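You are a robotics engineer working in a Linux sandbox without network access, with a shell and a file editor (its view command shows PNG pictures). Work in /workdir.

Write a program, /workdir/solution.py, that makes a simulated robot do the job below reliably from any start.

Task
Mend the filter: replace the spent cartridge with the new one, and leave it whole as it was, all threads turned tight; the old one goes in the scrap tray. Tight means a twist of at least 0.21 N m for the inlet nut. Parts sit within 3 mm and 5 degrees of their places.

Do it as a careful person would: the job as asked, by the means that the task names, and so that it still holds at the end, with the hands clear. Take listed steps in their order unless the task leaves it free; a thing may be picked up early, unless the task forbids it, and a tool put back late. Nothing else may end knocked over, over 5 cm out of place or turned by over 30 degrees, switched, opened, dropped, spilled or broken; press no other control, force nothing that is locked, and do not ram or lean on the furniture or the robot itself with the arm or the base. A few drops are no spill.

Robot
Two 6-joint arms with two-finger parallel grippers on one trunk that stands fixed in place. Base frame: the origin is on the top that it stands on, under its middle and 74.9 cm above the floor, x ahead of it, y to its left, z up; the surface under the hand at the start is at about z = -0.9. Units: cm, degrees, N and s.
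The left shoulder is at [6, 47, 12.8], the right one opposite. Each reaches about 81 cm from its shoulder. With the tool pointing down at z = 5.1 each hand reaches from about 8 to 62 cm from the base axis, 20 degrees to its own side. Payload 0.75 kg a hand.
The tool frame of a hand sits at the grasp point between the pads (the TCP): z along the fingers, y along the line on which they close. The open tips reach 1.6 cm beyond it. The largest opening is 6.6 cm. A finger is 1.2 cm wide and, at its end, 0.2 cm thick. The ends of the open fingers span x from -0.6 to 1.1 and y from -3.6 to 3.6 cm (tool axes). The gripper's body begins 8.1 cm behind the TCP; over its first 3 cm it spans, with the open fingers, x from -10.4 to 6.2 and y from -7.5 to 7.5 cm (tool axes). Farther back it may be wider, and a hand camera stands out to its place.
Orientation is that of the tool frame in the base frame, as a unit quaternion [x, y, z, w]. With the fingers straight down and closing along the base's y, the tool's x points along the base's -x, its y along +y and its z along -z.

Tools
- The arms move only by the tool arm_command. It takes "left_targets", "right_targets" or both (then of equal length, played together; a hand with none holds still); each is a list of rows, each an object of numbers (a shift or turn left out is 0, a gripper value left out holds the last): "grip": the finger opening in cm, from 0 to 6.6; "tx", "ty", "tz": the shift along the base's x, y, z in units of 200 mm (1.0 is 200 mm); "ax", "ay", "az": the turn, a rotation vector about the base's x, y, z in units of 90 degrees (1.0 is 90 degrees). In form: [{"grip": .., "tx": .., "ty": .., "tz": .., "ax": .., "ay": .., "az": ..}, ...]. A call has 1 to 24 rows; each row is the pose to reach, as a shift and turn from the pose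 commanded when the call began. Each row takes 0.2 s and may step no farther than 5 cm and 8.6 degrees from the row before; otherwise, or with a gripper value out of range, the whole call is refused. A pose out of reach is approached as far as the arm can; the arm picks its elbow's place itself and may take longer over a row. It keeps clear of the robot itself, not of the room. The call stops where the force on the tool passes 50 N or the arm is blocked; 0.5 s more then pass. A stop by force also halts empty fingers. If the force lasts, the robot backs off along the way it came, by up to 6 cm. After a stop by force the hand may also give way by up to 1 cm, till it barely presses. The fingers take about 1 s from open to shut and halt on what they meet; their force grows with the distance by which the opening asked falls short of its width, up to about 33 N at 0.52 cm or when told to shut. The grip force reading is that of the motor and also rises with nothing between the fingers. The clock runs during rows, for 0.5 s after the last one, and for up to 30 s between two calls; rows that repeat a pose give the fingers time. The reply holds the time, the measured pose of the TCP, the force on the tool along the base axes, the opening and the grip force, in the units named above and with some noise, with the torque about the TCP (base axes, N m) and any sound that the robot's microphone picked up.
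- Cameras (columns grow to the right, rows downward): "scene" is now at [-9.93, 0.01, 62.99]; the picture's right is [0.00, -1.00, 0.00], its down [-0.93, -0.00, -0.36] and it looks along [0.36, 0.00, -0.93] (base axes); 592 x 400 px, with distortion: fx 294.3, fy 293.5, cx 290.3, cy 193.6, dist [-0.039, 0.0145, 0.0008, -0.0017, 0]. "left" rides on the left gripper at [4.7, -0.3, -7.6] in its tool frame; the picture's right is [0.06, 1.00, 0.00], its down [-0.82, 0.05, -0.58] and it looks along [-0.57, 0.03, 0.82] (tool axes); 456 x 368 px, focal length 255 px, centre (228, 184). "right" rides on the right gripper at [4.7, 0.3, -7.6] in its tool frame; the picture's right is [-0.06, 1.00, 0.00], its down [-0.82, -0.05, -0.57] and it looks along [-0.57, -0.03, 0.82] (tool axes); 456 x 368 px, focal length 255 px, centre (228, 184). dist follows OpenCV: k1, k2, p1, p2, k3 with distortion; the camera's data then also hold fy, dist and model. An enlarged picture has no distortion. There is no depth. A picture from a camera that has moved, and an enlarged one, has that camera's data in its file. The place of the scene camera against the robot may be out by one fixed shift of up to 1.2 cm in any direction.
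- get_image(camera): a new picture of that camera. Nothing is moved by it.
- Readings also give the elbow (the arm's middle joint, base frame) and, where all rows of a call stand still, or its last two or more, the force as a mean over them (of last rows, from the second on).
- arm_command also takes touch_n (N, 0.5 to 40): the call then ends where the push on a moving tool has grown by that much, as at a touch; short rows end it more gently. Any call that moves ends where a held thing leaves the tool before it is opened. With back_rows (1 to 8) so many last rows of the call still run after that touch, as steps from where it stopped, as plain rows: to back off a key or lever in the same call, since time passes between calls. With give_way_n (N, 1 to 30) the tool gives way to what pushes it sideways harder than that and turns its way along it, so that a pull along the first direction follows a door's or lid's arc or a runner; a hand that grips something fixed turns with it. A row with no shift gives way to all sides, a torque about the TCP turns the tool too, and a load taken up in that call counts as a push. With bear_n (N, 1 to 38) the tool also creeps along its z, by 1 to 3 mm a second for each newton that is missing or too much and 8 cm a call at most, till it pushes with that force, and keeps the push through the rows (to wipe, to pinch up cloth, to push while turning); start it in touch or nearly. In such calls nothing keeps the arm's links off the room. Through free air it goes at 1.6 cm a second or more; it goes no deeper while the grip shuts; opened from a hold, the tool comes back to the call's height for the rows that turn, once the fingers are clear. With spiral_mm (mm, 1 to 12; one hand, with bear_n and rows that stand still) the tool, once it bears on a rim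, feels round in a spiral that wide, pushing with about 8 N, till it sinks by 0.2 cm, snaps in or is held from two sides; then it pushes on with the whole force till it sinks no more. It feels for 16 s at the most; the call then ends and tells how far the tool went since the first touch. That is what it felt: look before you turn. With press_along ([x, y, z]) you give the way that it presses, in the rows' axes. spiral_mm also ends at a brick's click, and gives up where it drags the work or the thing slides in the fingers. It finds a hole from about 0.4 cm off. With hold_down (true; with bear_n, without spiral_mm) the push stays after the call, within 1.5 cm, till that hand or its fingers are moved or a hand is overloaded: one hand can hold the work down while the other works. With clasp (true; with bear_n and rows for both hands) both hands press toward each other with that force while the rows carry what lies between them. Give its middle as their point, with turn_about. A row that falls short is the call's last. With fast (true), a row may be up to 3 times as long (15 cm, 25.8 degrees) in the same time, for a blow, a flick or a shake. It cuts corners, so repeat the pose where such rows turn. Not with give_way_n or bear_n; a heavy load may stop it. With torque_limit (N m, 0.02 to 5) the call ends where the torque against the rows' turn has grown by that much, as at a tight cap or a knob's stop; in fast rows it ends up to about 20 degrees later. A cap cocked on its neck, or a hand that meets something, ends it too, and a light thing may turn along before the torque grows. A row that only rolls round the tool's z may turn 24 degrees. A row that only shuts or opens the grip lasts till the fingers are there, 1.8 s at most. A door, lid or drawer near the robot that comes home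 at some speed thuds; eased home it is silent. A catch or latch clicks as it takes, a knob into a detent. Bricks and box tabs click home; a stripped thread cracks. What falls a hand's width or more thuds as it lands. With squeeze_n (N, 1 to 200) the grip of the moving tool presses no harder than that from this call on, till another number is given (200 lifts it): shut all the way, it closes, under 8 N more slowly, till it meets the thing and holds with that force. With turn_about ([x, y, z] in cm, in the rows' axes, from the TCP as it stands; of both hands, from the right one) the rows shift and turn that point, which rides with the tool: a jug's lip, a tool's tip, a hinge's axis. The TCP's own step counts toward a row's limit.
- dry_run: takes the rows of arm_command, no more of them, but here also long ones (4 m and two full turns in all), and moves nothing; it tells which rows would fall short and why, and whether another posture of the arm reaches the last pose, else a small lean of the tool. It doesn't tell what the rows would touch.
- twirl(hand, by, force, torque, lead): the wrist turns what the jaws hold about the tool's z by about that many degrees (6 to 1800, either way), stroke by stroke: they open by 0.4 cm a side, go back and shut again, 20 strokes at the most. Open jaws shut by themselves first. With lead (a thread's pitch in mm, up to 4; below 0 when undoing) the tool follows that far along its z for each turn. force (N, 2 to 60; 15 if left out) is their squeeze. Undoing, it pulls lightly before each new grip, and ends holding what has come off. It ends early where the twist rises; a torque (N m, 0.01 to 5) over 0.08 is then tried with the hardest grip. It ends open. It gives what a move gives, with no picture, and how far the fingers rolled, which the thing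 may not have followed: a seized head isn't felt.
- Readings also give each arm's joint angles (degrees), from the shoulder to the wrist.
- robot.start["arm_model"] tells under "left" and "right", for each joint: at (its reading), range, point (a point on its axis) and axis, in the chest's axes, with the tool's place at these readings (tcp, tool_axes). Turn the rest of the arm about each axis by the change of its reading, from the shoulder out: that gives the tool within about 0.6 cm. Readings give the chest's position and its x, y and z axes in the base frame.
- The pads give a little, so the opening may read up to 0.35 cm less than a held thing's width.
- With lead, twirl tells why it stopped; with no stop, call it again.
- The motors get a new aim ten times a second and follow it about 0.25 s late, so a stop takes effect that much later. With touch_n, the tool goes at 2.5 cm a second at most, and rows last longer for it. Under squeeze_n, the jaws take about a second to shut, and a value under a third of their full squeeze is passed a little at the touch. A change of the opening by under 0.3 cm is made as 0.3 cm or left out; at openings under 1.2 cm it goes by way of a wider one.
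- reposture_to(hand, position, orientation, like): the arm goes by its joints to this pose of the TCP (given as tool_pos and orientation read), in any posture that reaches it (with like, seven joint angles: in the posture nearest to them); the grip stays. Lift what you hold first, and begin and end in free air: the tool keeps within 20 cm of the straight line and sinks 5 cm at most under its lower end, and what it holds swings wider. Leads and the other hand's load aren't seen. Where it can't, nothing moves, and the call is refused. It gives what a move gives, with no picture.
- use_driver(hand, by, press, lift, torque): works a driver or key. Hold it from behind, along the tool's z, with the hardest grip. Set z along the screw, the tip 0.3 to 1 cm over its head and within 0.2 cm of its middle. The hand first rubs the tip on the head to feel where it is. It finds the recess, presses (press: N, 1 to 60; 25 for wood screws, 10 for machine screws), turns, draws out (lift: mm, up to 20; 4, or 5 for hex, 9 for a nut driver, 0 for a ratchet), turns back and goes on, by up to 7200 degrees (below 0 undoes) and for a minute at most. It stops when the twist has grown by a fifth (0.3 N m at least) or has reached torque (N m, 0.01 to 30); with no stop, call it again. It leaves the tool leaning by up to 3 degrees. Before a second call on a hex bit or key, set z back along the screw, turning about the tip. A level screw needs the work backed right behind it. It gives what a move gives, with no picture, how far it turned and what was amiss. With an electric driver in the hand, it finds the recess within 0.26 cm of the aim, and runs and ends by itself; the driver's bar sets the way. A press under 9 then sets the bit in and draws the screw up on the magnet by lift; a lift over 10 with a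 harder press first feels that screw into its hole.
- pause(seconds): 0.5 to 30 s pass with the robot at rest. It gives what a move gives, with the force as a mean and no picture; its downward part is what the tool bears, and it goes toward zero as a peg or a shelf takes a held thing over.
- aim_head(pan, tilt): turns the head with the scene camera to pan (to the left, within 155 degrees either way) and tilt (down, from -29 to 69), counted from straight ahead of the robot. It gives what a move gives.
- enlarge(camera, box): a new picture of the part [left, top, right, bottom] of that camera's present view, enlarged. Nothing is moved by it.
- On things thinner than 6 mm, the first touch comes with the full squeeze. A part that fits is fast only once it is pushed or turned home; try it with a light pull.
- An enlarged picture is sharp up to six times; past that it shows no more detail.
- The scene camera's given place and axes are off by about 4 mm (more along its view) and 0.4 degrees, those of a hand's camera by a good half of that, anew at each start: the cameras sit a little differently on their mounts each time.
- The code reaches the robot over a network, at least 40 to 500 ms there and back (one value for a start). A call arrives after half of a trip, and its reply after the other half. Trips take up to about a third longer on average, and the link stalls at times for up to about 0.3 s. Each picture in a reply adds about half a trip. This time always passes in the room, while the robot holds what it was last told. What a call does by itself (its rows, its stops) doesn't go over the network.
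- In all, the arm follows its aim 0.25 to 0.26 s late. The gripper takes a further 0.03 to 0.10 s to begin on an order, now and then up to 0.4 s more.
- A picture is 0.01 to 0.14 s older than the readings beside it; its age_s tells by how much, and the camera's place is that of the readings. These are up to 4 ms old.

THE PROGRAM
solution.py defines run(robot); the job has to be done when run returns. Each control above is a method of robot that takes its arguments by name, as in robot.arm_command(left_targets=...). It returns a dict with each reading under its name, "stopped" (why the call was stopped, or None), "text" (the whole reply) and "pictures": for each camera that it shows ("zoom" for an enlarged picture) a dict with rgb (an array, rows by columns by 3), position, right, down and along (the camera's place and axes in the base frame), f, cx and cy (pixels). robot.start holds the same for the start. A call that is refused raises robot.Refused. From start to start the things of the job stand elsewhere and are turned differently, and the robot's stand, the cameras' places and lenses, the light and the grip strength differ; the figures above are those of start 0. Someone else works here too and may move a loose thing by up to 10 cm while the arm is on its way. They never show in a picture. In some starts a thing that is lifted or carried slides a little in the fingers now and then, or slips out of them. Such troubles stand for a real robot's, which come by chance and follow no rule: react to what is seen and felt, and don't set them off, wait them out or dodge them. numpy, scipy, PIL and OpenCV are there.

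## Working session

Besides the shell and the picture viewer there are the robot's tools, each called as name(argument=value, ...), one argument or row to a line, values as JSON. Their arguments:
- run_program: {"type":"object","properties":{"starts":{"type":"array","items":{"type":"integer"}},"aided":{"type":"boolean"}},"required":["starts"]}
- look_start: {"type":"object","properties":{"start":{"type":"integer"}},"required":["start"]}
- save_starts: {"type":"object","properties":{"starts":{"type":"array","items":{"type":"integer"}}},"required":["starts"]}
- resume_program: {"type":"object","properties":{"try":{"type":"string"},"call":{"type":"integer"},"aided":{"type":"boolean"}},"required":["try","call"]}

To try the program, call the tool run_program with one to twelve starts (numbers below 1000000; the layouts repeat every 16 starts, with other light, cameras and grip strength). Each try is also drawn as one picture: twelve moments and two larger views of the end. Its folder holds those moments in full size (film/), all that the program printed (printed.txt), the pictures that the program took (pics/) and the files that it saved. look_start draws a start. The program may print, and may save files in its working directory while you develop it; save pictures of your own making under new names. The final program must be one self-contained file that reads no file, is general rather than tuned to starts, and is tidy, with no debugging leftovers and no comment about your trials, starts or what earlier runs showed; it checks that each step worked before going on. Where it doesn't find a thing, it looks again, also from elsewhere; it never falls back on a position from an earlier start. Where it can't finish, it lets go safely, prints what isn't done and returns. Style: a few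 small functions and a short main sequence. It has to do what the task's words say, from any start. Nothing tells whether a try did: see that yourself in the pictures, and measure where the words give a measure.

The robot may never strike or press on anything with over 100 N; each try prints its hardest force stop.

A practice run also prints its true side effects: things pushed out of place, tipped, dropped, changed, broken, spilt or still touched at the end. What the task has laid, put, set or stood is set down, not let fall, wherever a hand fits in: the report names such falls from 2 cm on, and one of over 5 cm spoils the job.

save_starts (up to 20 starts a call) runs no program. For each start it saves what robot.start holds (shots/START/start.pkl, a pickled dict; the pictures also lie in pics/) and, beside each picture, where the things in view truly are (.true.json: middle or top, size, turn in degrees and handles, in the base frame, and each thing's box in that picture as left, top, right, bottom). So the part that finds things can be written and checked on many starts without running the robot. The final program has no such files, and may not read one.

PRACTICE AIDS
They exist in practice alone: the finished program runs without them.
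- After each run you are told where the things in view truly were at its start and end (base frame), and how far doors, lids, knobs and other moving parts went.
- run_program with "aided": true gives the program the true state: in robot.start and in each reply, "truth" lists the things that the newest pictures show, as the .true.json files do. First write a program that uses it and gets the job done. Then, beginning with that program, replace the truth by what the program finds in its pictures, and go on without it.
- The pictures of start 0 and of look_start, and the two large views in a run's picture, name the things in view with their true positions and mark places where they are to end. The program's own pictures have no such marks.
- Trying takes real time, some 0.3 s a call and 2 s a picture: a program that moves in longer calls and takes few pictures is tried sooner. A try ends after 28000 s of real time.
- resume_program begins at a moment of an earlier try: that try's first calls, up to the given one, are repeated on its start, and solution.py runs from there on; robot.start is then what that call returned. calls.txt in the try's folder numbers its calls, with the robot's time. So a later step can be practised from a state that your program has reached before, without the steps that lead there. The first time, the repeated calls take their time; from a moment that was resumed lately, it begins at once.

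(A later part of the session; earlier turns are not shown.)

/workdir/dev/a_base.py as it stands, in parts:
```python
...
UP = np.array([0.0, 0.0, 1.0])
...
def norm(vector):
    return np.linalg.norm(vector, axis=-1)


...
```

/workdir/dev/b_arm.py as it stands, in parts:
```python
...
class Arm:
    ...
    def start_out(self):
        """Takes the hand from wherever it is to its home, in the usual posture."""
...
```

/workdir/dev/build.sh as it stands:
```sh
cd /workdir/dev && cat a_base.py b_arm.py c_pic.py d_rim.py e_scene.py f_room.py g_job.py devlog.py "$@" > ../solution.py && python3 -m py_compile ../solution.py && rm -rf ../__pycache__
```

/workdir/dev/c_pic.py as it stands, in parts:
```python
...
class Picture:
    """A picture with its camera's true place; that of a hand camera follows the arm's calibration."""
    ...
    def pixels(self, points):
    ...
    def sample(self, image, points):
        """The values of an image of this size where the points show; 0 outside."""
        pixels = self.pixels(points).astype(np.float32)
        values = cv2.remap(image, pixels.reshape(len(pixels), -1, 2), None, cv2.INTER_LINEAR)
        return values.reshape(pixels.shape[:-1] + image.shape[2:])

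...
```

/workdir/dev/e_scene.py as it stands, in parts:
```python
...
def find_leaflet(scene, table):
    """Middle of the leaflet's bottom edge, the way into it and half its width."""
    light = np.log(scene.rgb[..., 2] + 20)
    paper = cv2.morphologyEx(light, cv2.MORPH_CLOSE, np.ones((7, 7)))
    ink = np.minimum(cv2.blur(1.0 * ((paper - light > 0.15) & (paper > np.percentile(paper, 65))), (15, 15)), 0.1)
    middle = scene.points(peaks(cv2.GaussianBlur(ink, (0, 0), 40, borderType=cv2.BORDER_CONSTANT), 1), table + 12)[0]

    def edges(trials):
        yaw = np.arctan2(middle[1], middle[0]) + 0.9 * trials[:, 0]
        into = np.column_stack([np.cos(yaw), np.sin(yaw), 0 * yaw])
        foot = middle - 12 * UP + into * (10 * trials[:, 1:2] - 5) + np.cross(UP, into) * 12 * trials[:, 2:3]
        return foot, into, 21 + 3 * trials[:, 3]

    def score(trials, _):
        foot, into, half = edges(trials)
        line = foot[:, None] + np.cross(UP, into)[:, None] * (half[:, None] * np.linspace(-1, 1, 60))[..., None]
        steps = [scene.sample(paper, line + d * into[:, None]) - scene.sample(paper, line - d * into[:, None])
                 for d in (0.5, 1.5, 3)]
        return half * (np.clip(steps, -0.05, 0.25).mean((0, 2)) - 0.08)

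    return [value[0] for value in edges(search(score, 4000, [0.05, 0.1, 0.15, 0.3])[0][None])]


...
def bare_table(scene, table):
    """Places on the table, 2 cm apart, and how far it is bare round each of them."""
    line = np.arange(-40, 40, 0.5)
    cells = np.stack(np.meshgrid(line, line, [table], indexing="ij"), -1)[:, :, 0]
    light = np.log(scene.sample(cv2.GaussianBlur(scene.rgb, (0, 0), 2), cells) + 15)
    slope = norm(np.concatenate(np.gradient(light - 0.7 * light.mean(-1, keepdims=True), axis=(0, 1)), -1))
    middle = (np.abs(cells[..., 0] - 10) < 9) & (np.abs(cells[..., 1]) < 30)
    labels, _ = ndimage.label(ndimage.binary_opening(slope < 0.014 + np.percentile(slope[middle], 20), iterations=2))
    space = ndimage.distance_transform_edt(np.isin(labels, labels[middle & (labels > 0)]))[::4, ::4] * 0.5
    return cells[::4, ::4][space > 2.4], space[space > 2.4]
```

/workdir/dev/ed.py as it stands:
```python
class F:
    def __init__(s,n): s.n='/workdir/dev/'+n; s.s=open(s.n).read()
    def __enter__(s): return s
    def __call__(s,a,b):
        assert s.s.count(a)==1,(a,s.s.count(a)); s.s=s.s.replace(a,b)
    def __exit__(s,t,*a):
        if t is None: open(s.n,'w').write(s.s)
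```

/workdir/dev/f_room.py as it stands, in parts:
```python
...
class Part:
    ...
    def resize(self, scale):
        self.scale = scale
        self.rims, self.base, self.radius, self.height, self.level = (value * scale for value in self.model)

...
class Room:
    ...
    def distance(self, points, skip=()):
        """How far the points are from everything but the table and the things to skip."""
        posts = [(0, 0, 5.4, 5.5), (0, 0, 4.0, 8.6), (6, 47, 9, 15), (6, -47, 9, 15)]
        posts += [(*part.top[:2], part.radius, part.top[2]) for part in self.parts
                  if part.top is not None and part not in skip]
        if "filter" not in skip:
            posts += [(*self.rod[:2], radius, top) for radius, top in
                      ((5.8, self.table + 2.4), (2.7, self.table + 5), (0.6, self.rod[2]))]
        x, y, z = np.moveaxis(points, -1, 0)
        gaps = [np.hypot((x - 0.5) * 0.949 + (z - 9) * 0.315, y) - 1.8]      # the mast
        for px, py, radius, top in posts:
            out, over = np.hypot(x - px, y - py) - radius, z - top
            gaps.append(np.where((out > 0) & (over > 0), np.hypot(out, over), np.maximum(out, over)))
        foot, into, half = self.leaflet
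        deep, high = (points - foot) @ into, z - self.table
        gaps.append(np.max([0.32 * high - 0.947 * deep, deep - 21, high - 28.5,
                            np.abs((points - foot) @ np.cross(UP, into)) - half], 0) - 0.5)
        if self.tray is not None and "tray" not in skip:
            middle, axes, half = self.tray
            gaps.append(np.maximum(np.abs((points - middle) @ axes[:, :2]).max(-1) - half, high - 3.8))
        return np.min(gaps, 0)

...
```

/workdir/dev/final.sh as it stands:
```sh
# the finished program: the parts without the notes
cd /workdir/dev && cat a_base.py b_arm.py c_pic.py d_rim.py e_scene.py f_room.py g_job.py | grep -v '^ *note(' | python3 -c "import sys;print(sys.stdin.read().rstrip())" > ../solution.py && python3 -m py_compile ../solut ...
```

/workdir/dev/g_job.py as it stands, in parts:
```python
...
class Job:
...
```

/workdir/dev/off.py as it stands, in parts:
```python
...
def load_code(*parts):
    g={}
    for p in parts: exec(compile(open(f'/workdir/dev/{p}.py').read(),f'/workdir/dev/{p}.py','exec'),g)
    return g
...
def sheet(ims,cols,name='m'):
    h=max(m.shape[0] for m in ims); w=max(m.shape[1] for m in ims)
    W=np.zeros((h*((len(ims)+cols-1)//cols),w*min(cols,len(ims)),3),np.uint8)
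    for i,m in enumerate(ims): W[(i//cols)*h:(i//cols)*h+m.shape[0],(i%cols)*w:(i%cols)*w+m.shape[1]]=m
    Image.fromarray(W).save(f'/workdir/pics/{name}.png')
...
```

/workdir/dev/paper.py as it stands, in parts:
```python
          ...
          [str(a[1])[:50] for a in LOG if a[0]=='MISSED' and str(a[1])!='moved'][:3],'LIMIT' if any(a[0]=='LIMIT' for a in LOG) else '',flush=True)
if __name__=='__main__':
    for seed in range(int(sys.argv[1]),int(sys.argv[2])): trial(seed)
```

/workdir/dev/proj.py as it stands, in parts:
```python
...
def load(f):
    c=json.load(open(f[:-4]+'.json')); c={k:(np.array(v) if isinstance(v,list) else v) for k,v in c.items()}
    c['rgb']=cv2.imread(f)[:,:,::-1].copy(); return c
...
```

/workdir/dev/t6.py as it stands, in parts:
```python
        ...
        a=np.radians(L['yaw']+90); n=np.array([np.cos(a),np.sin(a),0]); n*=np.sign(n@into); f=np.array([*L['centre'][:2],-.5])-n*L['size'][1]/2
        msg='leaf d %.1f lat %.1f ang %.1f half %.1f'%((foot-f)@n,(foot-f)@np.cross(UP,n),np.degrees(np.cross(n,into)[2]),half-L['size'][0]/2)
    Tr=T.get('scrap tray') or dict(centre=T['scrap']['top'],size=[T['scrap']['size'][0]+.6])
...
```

View /workdir/pics/m.png

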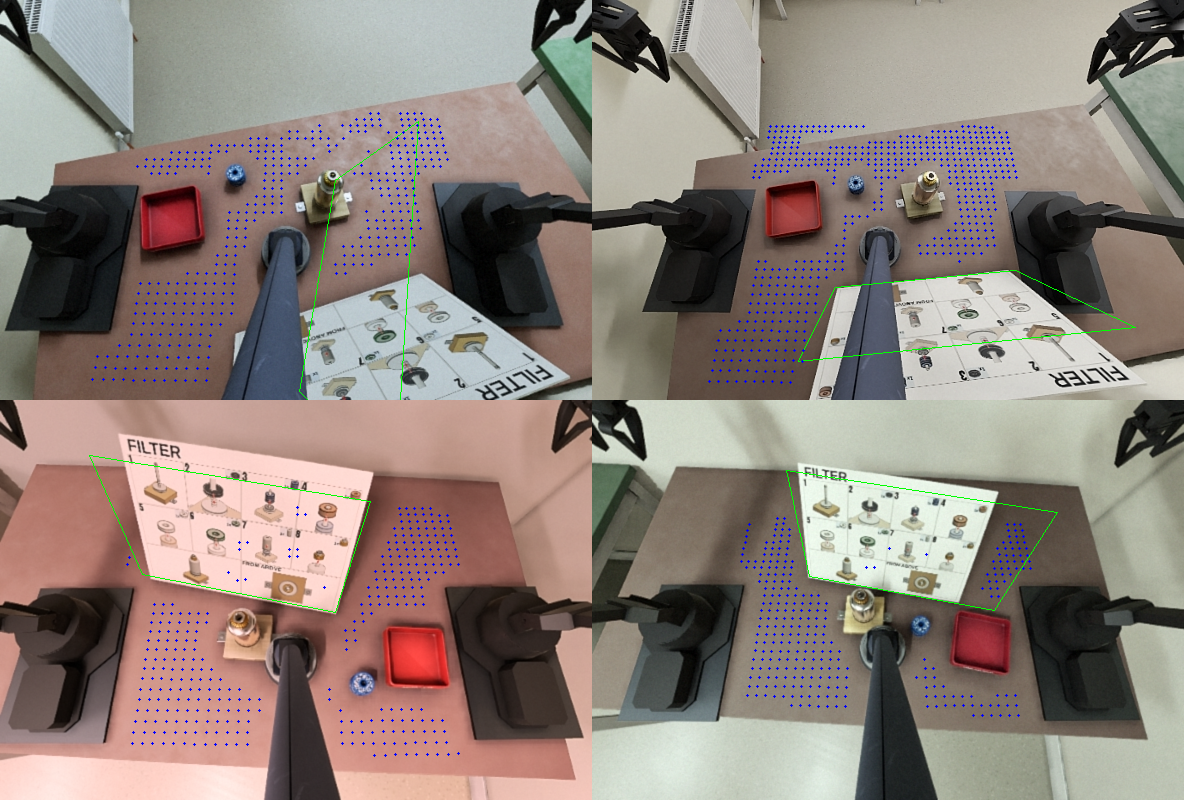

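```bash
cd /workdir/dev; cat > x_scene.py <<'E'

def _run(robot):
    job = Job(robot)
    for arm in job.arms:
        arm.start_out()
    robot.aim_head(pan=0, tilt=69)
    r = robot.get_image(camera="scene")
    pickle.dump((r["pictures"]["scene"], dict(robot.truth)), open("scene.pkl", "wb"))
E
mkdir -p /workdir/scenes; python3 - <<'E'
import glob,json,pickle,os,numpy as np
from PIL import Image
for d in sorted(glob.glob('/workdir/runs/0*')):
    fs=sorted(glob.glob(d+'/pics/*_scene.json'))
    if len(fs)<2 or not os.path.exists(fs[1][:-5]+'.png'): continue
    j=json.load(open(fs[1])); j['rgb']=np.array(Image.open(fs[1][:-5]+'.png').convert('RGB'))
    if abs(j['right'][1]+1)>.01 or j['along'][2]>-.9: continue
    n=d.split('start')[1]; pickle.dump((j,{}),open(f'/workdir/scenes/{n}.pkl','wb'))
print(sorted(int(f[:-4]) for f in os.listdir('/workdir/scenes')))
for d in sorted(glob.glob('/workdir/shots/*'))[:80:4]:
    s=pickle.load(open(d+'/start.pkl','rb')); print(d[15:],s['head pan, tilt'],end='; ')
E
python3 - <<'E'
import json,glob
seen=set()
for n in list(range(16))+list(range(1000,1060)):
    for f in glob.glob(f'/workdir/shots/{n}/pics/*.true.json')+glob.glob(f'/workdir/shots/{n}/*.true.json'):
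        j=json.load(open(f)); L=j if isinstance(j,list) else j.get('things',j)
        for t in L:
            if t['name']=='leaflet' and n%16 not in seen: seen.add(n%16); print(n%16,{k:v for k,v in t.items() if k not in('box','name')})
E
```

```text
[32, 34, 36, 38, 39, 40, 41, 42, 43, 44, 45, 46, 47, 50, 56, 57, 60, 62, 76, 80, 81, 82, 83, 84, 85, 86, 87, 88, 89, 90, 91, 92, 93, 94, 95, 96, 97, 98, 99, 100, 101, 102, 103, 104, 105, 106, 107, 108, 109, 110]
0 [0.1, 68.8]; 1001 [-33.3, 68.8]; 1005 [-39.9, 68.8]; 1009 [-21.8, 62.0]; 1013 [-22.4, 56.2]; 1017 [-20.1, 68.8]; 1021 [-6.9, 65.9]; 1025 [-11.4, 64.0]; 1029 [-15.1, 66.3]; 1033 [-20.8, 62.2]; 1037 [-19.2, 67.2]; 1041 [-23.7, 68.8]; 1045 [-17.9, 68.6]; 1049 [-45.3, 68.8]; 1053 [-21.5, 68.8]; 1057 [-7.5, 68.8]; 12 [-8.6, 69.5]; 2 [-17.7, 68.8]; 6 [5.0, 68.8]; 1 {'centre': [44.8, 6.5, 13.4], 'size': [44.2, 20.3, 27.9], 'yaw': -114.0, 'tilt': 0, 'foot_top_z': [-0.6, 27.4]}
2 {'centre': [33.6, 14.0, 13.4], 'size': [44.3, 20.3, 28.0], 'yaw': -75.0, 'tilt': 0, 'foot_top_z': [-0.6, 27.4]}
3 {'centre': [44.2, 17.0, 11.6], 'size': [39.4, 18.1, 24.9], 'yaw': -104.0, 'tilt': 0, 'foot_top_z': [-0.8, 24.1]}
4 {'centre': [35.3, -0.8, 13.3], 'size': [42.3, 19.4, 26.7], 'yaw': -84.0, 'tilt': 0, 'foot_top_z': [-0.1, 26.6]}
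5 {'centre': [43.9, -2.3, 11.5], 'size': [39.3, 18.0, 24.8], 'yaw': -89.0, 'tilt': 0, 'foot_top_z': [-0.9, 23.9]}
6 {'centre': [39.3, 14.1, 12.4], 'size': [41.6, 19.1, 26.2], 'yaw': -118.0, 'tilt': 0, 'foot_top_z': [-0.7, 25.5]}
7 {'centre': [45.1, 18.4, 13.7], 'size': [43.7, 20.0, 27.6], 'yaw': -73.0, 'tilt': 0, 'foot_top_z': [-0.1, 27.5]}
10 {'centre': [39.9, -4.1, 12.5], 'size': [41.7, 19.1, 26.3], 'yaw': -98.0, 'tilt': 0, 'foot_top_z': [-0.7, 25.7]}
11 {'centre': [35.8, 9.7, 12.8], 'size': [42.6, 19.5, 26.9], 'yaw': -75.0, 'tilt': 0, 'foot_top_z': [-0.6, 26.3]}
12 {'centre': [24.5, 9.2, 12.8], 'size': [43.5, 20.0, 27.5], 'yaw': -102.0, 'tilt': 0, 'foot_top_z': [-0.9, 26.6]}
13 {'centre': [45.1, -2.5, 12.3], 'size': [40.7, 18.6, 25.7], 'yaw': -102.0, 'tilt': 0, 'foot_top_z': [-0.5, 25.1]}
15 {'centre': [42.1, -2.1, 12.4], 'size': [40.8, 18.7, 25.8], 'yaw': -114.0, 'tilt': 0, 'foot_top_z': [-0.5, 25.3]}
9 {'centre': [24.5, -1.5, 11.6], 'size': [39.6, 18.1, 25.0], 'yaw': -100.0, 'tilt': 0, 'foot_top_z': [-0.9, 24.1]}
0 {'centre': [32.3, -2.2, 13.2], 'size': [44.5, 20.4, 28.1], 'yaw': -84.0, 'tilt': 0, 'foot_top_z': [-0.9, 27.2]}
```

```bash
cd /workdir/dev; cat > lf.py <<'E'
"""python3 lf.py [starts] : leaflet fit and bare table on the saved scene pictures"""
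from off import *
G=load_code('a_base','b_arm','c_pic','d_rim','e_scene'); globals().update(G)
T={}
for n in list(range(16))+list(range(1000,1060)):
    for f in glob.glob(f'/workdir/shots/{n}/pics/*.true.json'):
        j=json.load(open(f))
        for t in (j if isinstance(j,list) else j['things']):
            if t['name']=='leaflet': T[n%16]=t
def scenes(ns=None):
    for n in ns or sorted((int(f[:-4]) for f in os.listdir('/workdir/scenes')),key=lambda n:(n%16,n)):
        yield n,Picture(pickle.load(open(f'/workdir/scenes/{n}.pkl','rb'))[0])
def true_leaf(n):
    L=T.get(n%16)
    if L:
        a=np.radians(L['yaw']+90); into=np.array([np.cos(a),np.sin(a),0]); return np.array([*L['centre'][:2],L['foot_top_z'][0]])-into*L['size'][1]/2,into,L['size'][0]/2
def quad(im,p,foot,into,half,col,lean=.73):
    s=np.cross(UP,into)*half; up=(into*lean+UP*1.262)*half
    cv2.polylines(im,[p.pixels(np.array([foot-s,foot+s,foot+s+up,foot-s+up])).round().astype(np.int32)],True,col)
if __name__=='__main__':
    ims=[]; ns=[int(a) for a in sys.argv[1:]]
    for n,p in scenes(ns):
        foot,into,half=find_leaflet(p,-.5); L=true_leaf(n)
        print(n,n%16,'d %.1f lat %.1f ang %.1f half %.1f'%((foot-L[0])@L[1],(foot-L[0])@np.cross(UP,L[1]),np.degrees(np.cross(L[1],into)[2]),half-L[2]) if L else (foot[:2],into[:2],round(half,1)),end=' | ')
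        im=p.rgb.astype(np.uint8); quad(im,p,foot,into,half,(0,255,0))
        pl,sp=bare_table(p,-.5)
        for q in p.pixels(pl): cv2.circle(im,(int(q[0]),int(q[1])),2,(0,0,255),-1)
        cv2.putText(im,str(n),(105,30),0,1,(255,0,0),2)
        ims.append(im if 0<len(ns)<7 else cv2.resize(im[:,100:500],None,fx=.45,fy=.45,interpolation=cv2.INTER_AREA))
    sheet(ims,2 if 0<len(ns)<7 else 9)
E
python3 lf.py
```

```text
32 0 d -0.1 lat -0.6 ang -0.2 half 0.3 | 80 0 d -0.2 lat -0.4 ang 0.2 half -0.1 | 96 0 d -0.1 lat -0.1 ang -0.6 half 0.9 | 81 1 d -0.3 lat 1.5 ang -1.0 half 0.9 | 97 1 d -0.8 lat 0.3 ang -1.7 half 0.7 | 34 2 d -0.2 lat 1.4 ang -1.3 half 0.5 | 50 2 d -0.3 lat -0.1 ang 0.3 half 0.5 | 82 2 d -0.4 lat -0.3 ang -0.2 half 0.2 | 98 2 d -1.1 lat 0.5 ang -1.6 half 0.5 | 83 3 d 0.4 lat 0.1 ang -1.8 half 0.8 | 99 3 d -0.7 lat 0.7 ang -1.7 half 0.7 | 36 4 d 0.8 lat 0.6 ang 0.4 half 0.8 | 84 4 d 0.4 lat 0.0 ang -0.9 half 0.4 | 100 4 d -0.5 lat -0.1 ang 0.1 half 0.6 | 85 5 d -0.0 lat -0.2 ang -0.3 half 0.5 | 101 5 d 1.8 lat 0.4 ang -0.4 half 0.6 | 38 6 d 1.4 lat 0.2 ang -0.1 half 0.4 | 86 6 d 0.9 lat 1.6 ang -0.5 half 0.8 | 102 6 d 0.4 lat 2.4 ang -1.9 half 1.2 | 39 7 d -0.2 lat 0.1 ang -0.8 half 0.4 | 87 7 d 0.2 lat -0.4 ang 0.4 half 0.5 | 103 7 d -0.6 lat 0.3 ang -0.4 half 0.2 | 40 8 (array([ -9.16, -11.7 ]), array([-1.  , -0.07]), np.float64(22.9)) | 56 8 (array([ -7.58, -13.43]), array([-1.  , -0.09]), np.float64(23.7)) | 88 8 (array([ -7.54, -13.33]), array([-1. , -0.1]), np.float64(23.2)) | 104 8 (array([ -8.37, -11.34]), array([-1.  , -0.08]), np.float64(22.9)) | 41 9 d -1.4 lat -4.5 ang -2.3 half 4.2 | 57 9 d 0.6 lat -4.0 ang -0.7 half 4.2 | 89 9 d 0.2 lat -5.3 ang -1.3 half 4.2 | 105 9 d 0.0 lat -4.7 ang -1.1 half 4.2 | 42 10 d -0.1 lat 0.8 ang -0.5 half 0.7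 | 90 10 d 0.7 lat -0.3 ang -0.7 half 0.3 | 106 10 d -0.6 lat 0.8 ang 0.8 half 0.4 | 43 11 d 0.4 lat 1.1 ang -0.6 half 0.2 | 91 11 d 0.3 lat 0.9 ang -0.8 half 0.7 | 107 11 d 1.7 lat -1.7 ang 0.1 half 0.6 | 44 12 d -1.0 lat 1.0 ang -0.4 half 1.0 | 60 12 d -0.2 lat 0.9 ang -0.4 half 1.0 | 76 12 d 0.7 lat 1.0 ang -0.3 half 0.8 | 92 12 d 0.5 lat -0.2 ang 0.1 half 0.8 | 108 12 d -0.1 lat 0.6 ang 0.1 half 0.8 | 45 13 d 0.9 lat 0.6 ang -0.1 half 0.5 | 93 13 d 0.8 lat -0.4 ang 0.2 half 0.5 | 109 13 d 0.5 lat 1.1 ang -1.0 half 0.8 | 46 14 (array([ -9.26, -10.95]), array([-0.96, -0.28]), np.float64(21.6)) | 62 14 (array([-10.38, -10.31]), array([-0.96, -0.26]), np.float64(21.6)) | 94 14 (array([ -9.47, -10.8 ]), array([-0.96, -0.27]), np.float64(21.9)) | 110 14 (array([-3.82, -6.47]), array([-0.21, -0.98]), np.float64(22.4)) | 47 15 d -1.2 lat 1.7 ang -0.9 half 1.0 | 95 15 d 1.1 lat 1.1 ang -1.1 half 0.7 | 
```

View /workdir/pics/m.png

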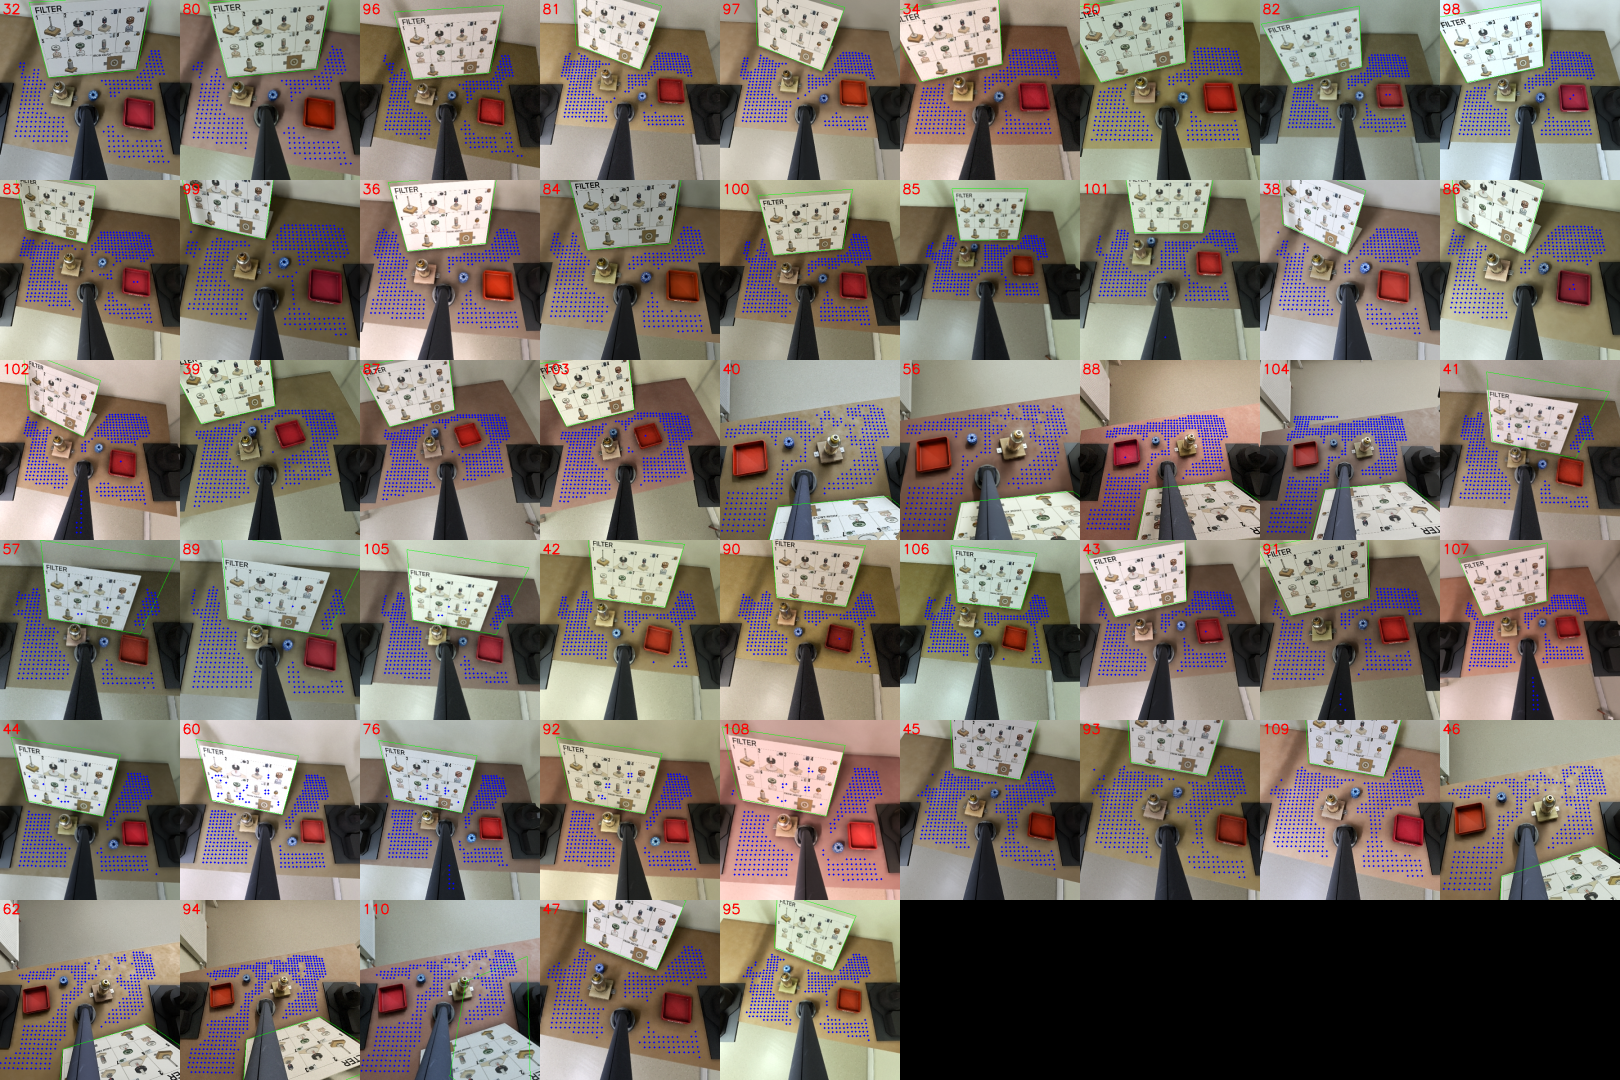

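```bash
cd /workdir/dev; cat > t21.py <<'E'
from lf import *
ims=[]
for n,scene in scenes([104,88,40,110,46,107,57,84,108,39]):
    table=-.5
    line = np.arange(-40, 40, 0.5)
    cells = np.stack(np.meshgrid(line, line, [table], indexing="ij"), -1)[:, :, 0]
    rgb=scene.sample(cv2.GaussianBlur(scene.rgb, (0, 0), 2), cells)
    light = np.log(rgb + 15)
    middle = (np.abs(cells[..., 0] - 5) < 9) & (np.abs(cells[..., 1]) < 33)
    row=[rgb.astype(np.uint8)]
    for k in (.7,.85):
        c=light - k * light.mean(-1, keepdims=True)
        slope = norm(np.concatenate(np.gradient(c, axis=(0, 1)), -1))
        row.append(cv2.applyColorMap(np.clip((slope-np.percentile(slope[middle], 20))/.028*255,0,255).astype(np.uint8),cv2.COLORMAP_JET)[...,::-1])
    d=norm(c-np.median(c[middle],0))
    row.append(cv2.applyColorMap(np.clip(d/.3*255,0,255).astype(np.uint8),cv2.COLORMAP_JET)[...,::-1])
    ims+= [r[::-1,::-1] for r in row]
sheet(ims,8)
E
python3 t21.py
```

```text
(no output)
```

View /workdir/pics/m.png

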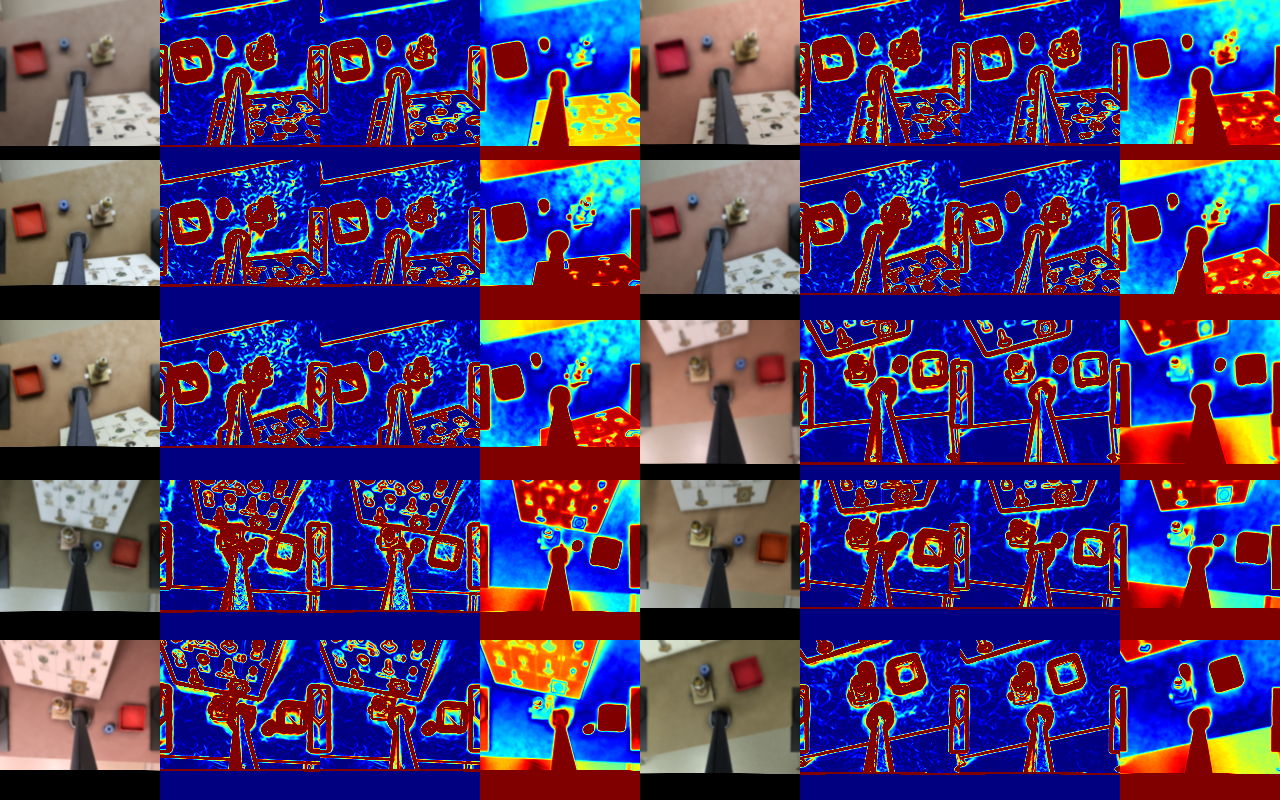

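```bash
cd /workdir/dev; python3 - <<'E'
from ed import F
with F('e_scene.py') as rep:
    s=rep.s
    a=s.index('    def score(trials, _):\n        foot, into, half'); b=s.index('    return [value[0] for value in edges(')
    rep(s[a:b],'''    outline = np.array([(u, 0, 0, 0.7) for u in np.linspace(-1, 1, 40)]      # places on the page and ways into it
                       + [(u, v, -u, 0) for u in (-1, 1) for v in np.linspace(0.1, 0.6, 10)])
    inside = np.mgrid[-0.8:0.8:6j, 0.1:0.5:3j].reshape(2, -1).T

    def score(trials, _):
        foot, into, half = edges(trials)
        page = np.stack([np.cross(UP, into), 0.65 * into + 1.26 * UP], 1) * half[:, None, None]
        shades = np.array([scene.sample(paper, foot[:, None] + (outline[:, :2] + step * outline[:, 2:]) @ page)
                           for step in (0.025, 0.07, 0.14, -0.025, -0.07, -0.14)])
        return np.clip(shades[:3] - shades[3:], -0.05, 0.25).mean((0, 2)) + scene.sample(ink, foot[:, None] + inside @ page).mean(1)

''')
    rep('''    slope = norm(np.concatenate(np.gradient(light - 0.7 * light.mean(-1, keepdims=True), axis=(0, 1)), -1))
    middle = (np.abs(cells[..., 0] - 10) < 9) & (np.abs(cells[..., 1]) < 30)
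    labels, _ = ndimage.label(ndimage.binary_opening(slope < 0.014 + np.percentile(slope[middle], 20), iterations=2))
''','''    tint = light - 0.85 * light.mean(-1, keepdims=True)
    slope = norm(np.concatenate(np.gradient(tint, axis=(0, 1)), -1))
    middle = (np.abs(cells[..., 0] - 5) < 9) & (np.abs(cells[..., 1]) < 33)
    plain = (slope < 0.014 + np.percentile(slope[middle], 20)) & (norm(tint - np.median(tint[middle], 0)) < 0.1)
    labels, _ = ndimage.label(ndimage.binary_opening(plain, iterations=2))
''')
E
sed -i 's/lean=.73/lean=.65/' lf.py; python3 lf.py | sed 's/array//g; s/np.float64//g; s/  */ /g'
```

```text
32 0 d 0.1 lat 0.1 ang -0.9 half -0.5 | 80 0 d 0.2 lat 0.4 ang -1.0 half -0.7 | 96 0 d -0.6 lat 0.1 ang -1.4 half -0.8 | 81 1 d 0.0 lat 0.4 ang -0.1 half -0.2 | 97 1 d -0.4 lat -0.4 ang -0.5 half -0.0 | 34 2 d -0.1 lat 1.2 ang -1.8 half -0.7 | 50 2 d -0.2 lat 0.1 ang -0.0 half -0.0 | 82 2 d -0.3 lat -0.3 ang 0.1 half -0.2 | 98 2 d -1.0 lat 0.4 ang -1.9 half -0.6 | 83 3 d 0.7 lat -0.6 ang -0.5 half 0.3 | 99 3 d -0.2 lat -0.2 ang -0.1 half -0.2 | 36 4 d 0.9 lat 1.1 ang 0.1 half -0.2 | 84 4 d 0.4 lat 0.4 ang -1.0 half -0.4 | 100 4 d -0.5 lat 0.4 ang -0.3 half 0.1 | 85 5 d 0.0 lat 0.5 ang -0.4 half -0.3 | 101 5 d 1.8 lat 0.8 ang -0.3 half 0.2 | 38 6 d 1.3 lat -0.7 ang 0.4 half -0.6 | 86 6 d 0.7 lat 0.3 ang 0.6 half -0.5 | 102 6 d 0.6 lat 1.0 ang -0.0 half -0.3 | 39 7 d 0.3 lat 0.2 ang 0.2 half 0.2 | 87 7 d 0.5 lat -0.2 ang 0.3 half 0.2 | 103 7 d -0.2 lat 0.3 ang 0.5 half -0.0 | 40 8 (([ -9.26, -10.56]), ([-1. , -0.09]), (21.7)) | 56 8 (([ -7.64, -11.99]), ([-1. , -0.1]), (22.0)) | 88 8 (([ -7.45, -12.59]), ([-1. , -0.09]), (21.6)) | 104 8 (([ -8.25, -10.56]), ([-1. , -0.09]), (21.6)) | 41 9 d -0.8 lat 0.3 ang -0.6 half -0.2 | 57 9 d 0.7 lat 0.2 ang 0.8 half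 -1.0 | 89 9 d 0.1 lat -0.5 ang -1.1 half -0.2 | 105 9 d 0.6 lat 0.4 ang -0.2 half -0.3 | 42 10 d -0.0 lat 0.9 ang -0.7 half -0.0 | 90 10 d 0.4 lat -0.3 ang 0.7 half -0.5 | 106 10 d -0.3 lat 0.7 ang -0.1 half 0.0 | 43 11 d 0.5 lat 1.0 ang -0.6 half -0.2 | 91 11 d 0.3 lat 1.1 ang -0.7 half -0.5 | 107 11 d 1.8 lat -1.0 ang 0.0 half 0.2 | 44 12 d -0.9 lat 0.1 ang 1.0 half -0.4 | 60 12 d -0.1 lat 0.3 ang 0.1 half -0.3 | 76 12 d 0.9 lat 0.5 ang 0.5 half 0.1 | 92 12 d 0.5 lat -0.9 ang 0.8 half -0.6 | 108 12 d -0.5 lat -0.2 ang -0.7 half -0.7 | 45 13 d 1.4 lat 0.6 ang -0.0 half -0.2 | 93 13 d 0.7 lat -0.4 ang 0.1 half -0.3 | 109 13 d 0.4 lat 0.9 ang -0.9 half 0.0 | 46 14 (([ -9.25, -10.06]), ([-0.96, -0.28]), (20.2)) | 62 14 (([-10.6 , -8.91]), ([-0.96, -0.28]), (20.0)) | 94 14 (([-9.47, -9.83]), ([-0.96, -0.27]), (20.7)) | 110 14 (([ -9.04, -11.21]), ([-0.96, -0.27]), (18.1)) | 47 15 d -1.2 lat 0.9 ang -0.6 half -0.3 | 95 15 d 1.3 lat 0.9 ang -0.3 half -0.1 | 
```

View /workdir/pics/m.png

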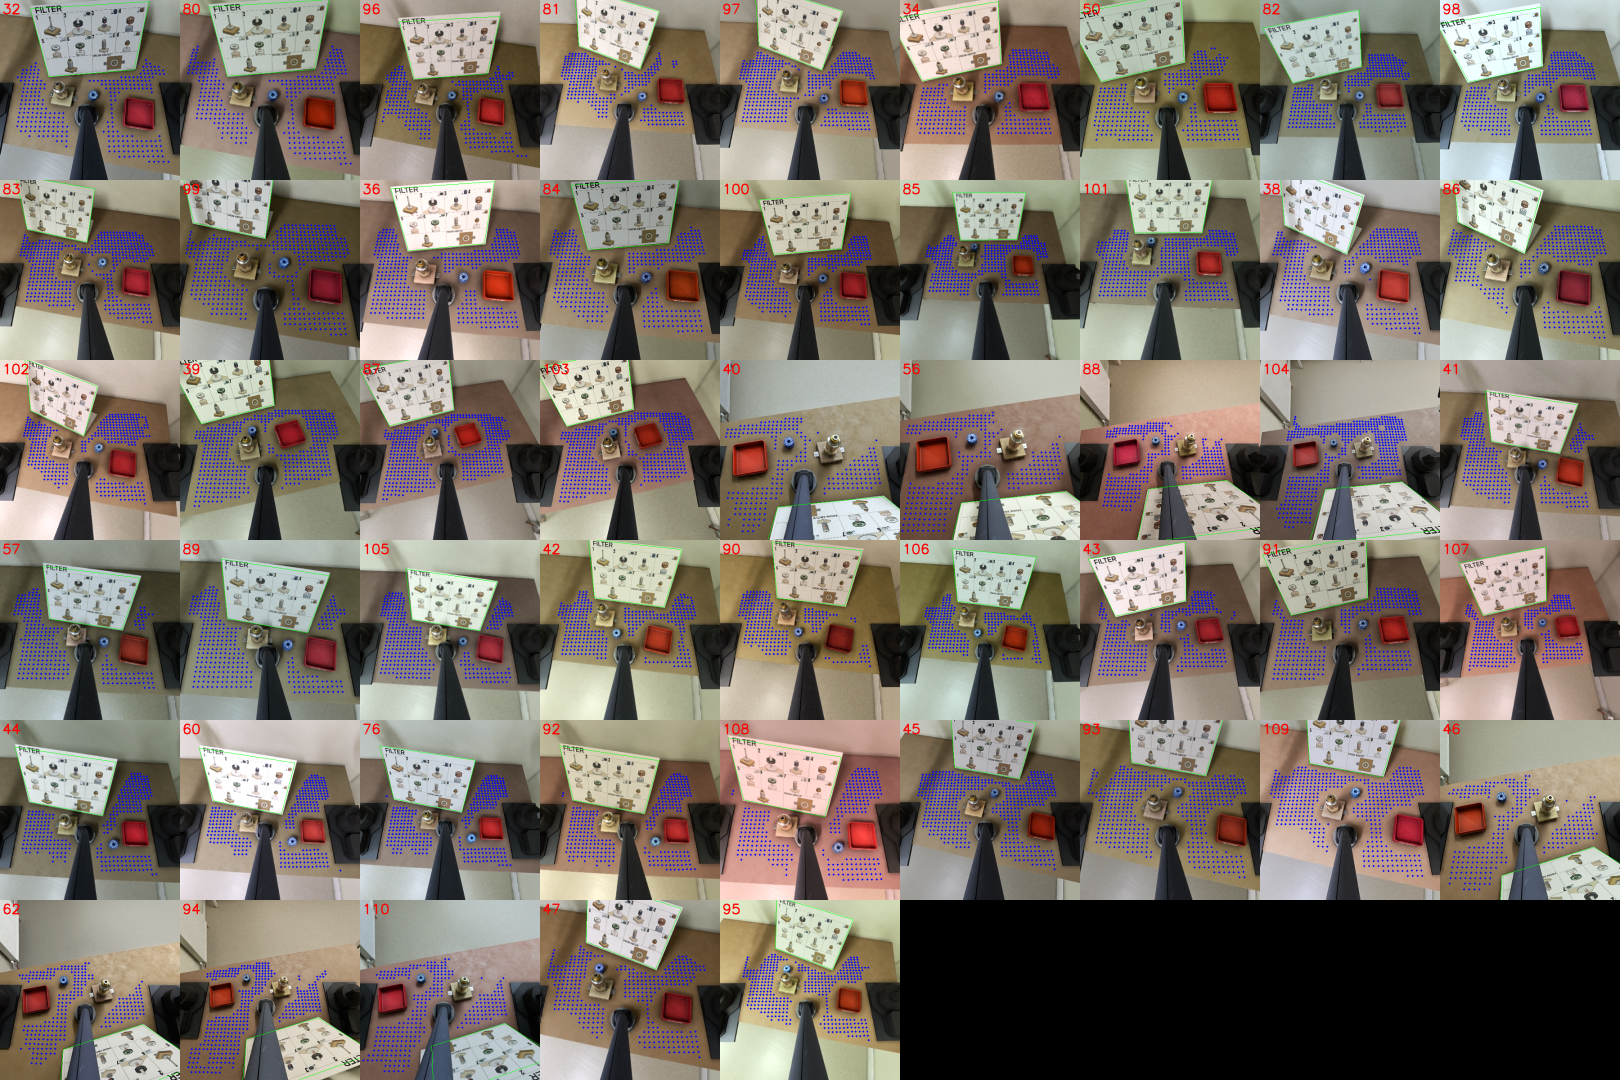

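```bash
cd /workdir/dev; python3 - <<'E'
from ed import F
with F('e_scene.py') as rep:
    s=rep.s
    a=s.index('    plain = (slope < 0.014')
    rep(s[a:],'''    unlike = norm(tint - np.median(tint[middle], 0))
    plain = (slope < 0.012 + np.percentile(slope[middle], 20)) & (unlike < 0.2)
    labels, _ = ndimage.label(ndimage.binary_opening(plain, iterations=2))
    bare = np.isin(labels, labels[middle & (labels > 0)])
    likely, sure = (ndimage.distance_transform_edt(mask)[::4, ::4] * 0.5 for mask in (bare, bare & (unlike < 0.1)))
    return cells[::4, ::4][likely > 2.4], np.minimum(likely, sure + 2.5)[likely > 2.4]


''')
    rep("21 + 3 * trials[:, 3]","21 + 2 * trials[:, 3]")
with F('f_room.py') as rep:
    rep("np.cross(UP, into)) - half], 0) - 0.5)","np.cross(UP, into)) - half - 1], 0) - 0.5)")
with F('lf.py') as rep:
    rep("for q in p.pixels(pl): cv2.circle(im,(int(q[0]),int(q[1])),2,(0,0,255),-1)","for q,w in zip(p.pixels(pl),sp): cv2.circle(im,(int(q[0]),int(q[1])),2,(0,0,255) if w>4.5 else (255,255,0),-1)")
E
python3 lf.py >/dev/null
```

```text
(no output)
```

View /workdir/pics/m.png

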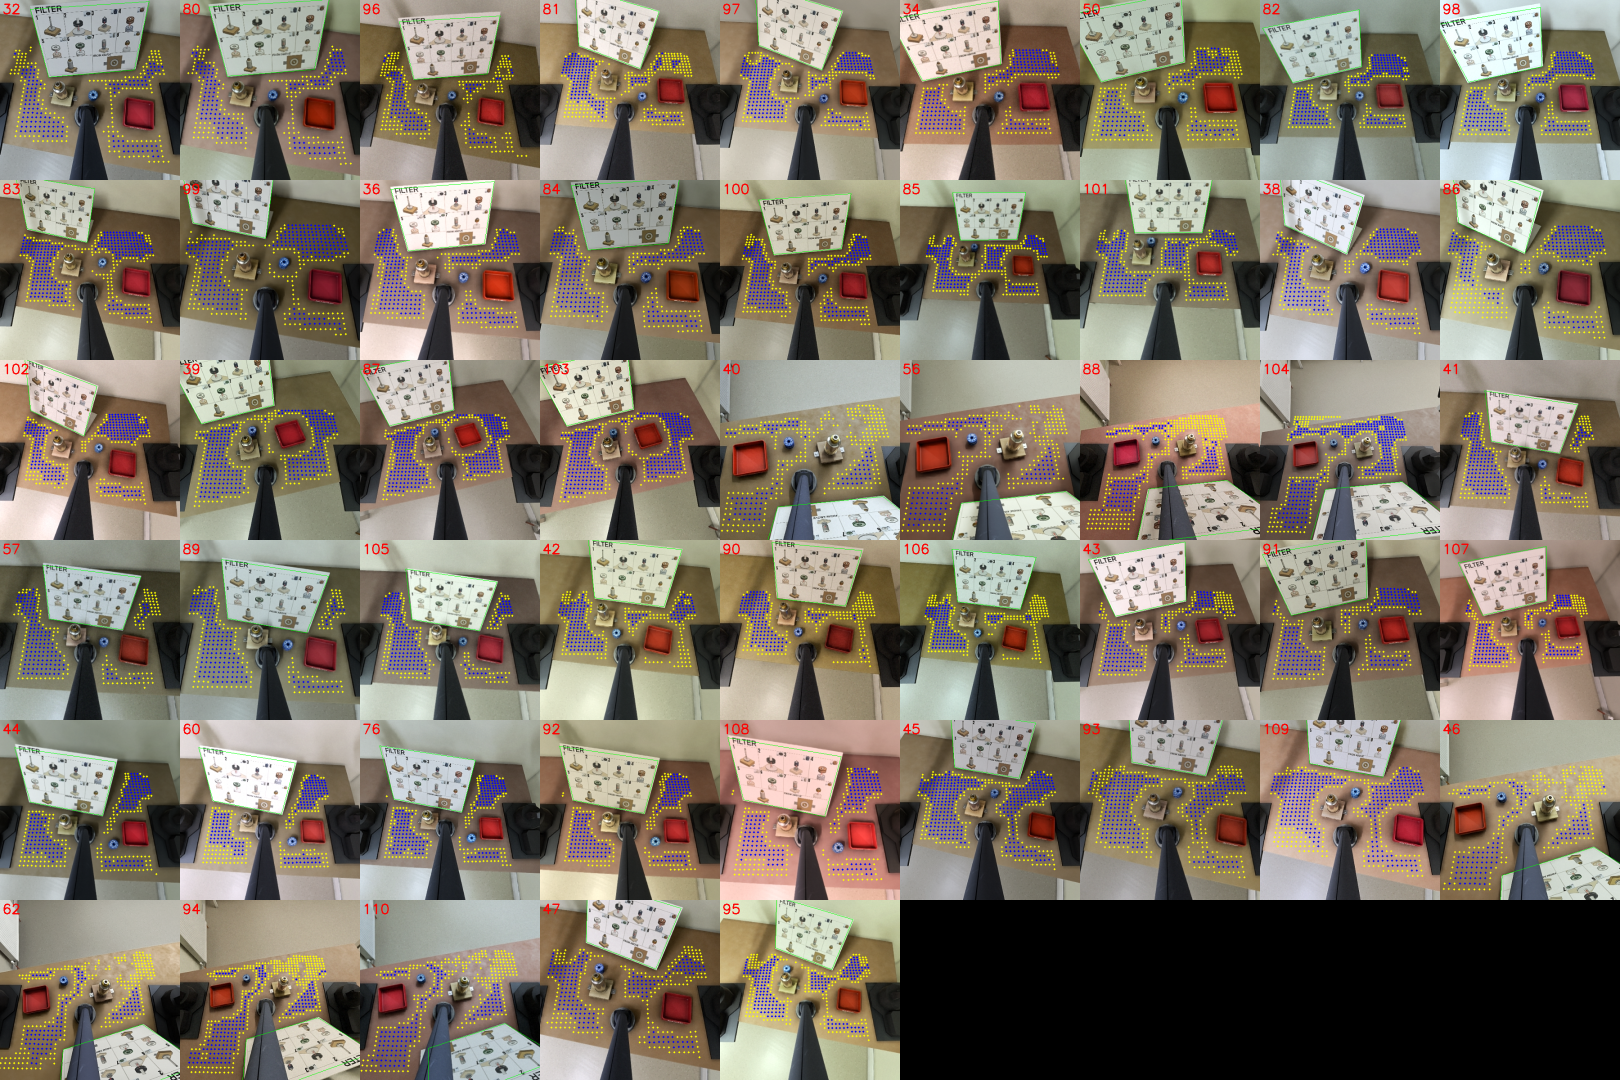

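```bash
cd /workdir/dev; python3 - <<'E'
from ed import F
with F('e_scene.py') as rep:
    rep("np.minimum(likely, sure + 2.5)[likely > 2.4]","(np.minimum(likely, 8) + sure)[likely > 2.4] / 2")
    rep('''and how far it is bare round each of them."""''','''and how far it is bare round each; what is off its colour counts half."""''')
E
sh build.sh; cat > keep.py <<'E'
import glob,json,pickle,os,sys,numpy as np
from PIL import Image
for d in sorted(glob.glob(f'/workdir/runs/{sys.argv[1]}*')):
    fs=sorted(glob.glob(d+'/pics/*_scene.json'))
    if len(fs)<2 or not os.path.exists(fs[1][:-5]+'.png'): continue
    j=json.load(open(fs[1])); j['rgb']=np.array(Image.open(fs[1][:-5]+'.png').convert('RGB'))
    pickle.dump((j,{}),open(f'/workdir/scenes/{d.split("start")[1]}.pkl','wb'))
E
```

```text
(no output)
```

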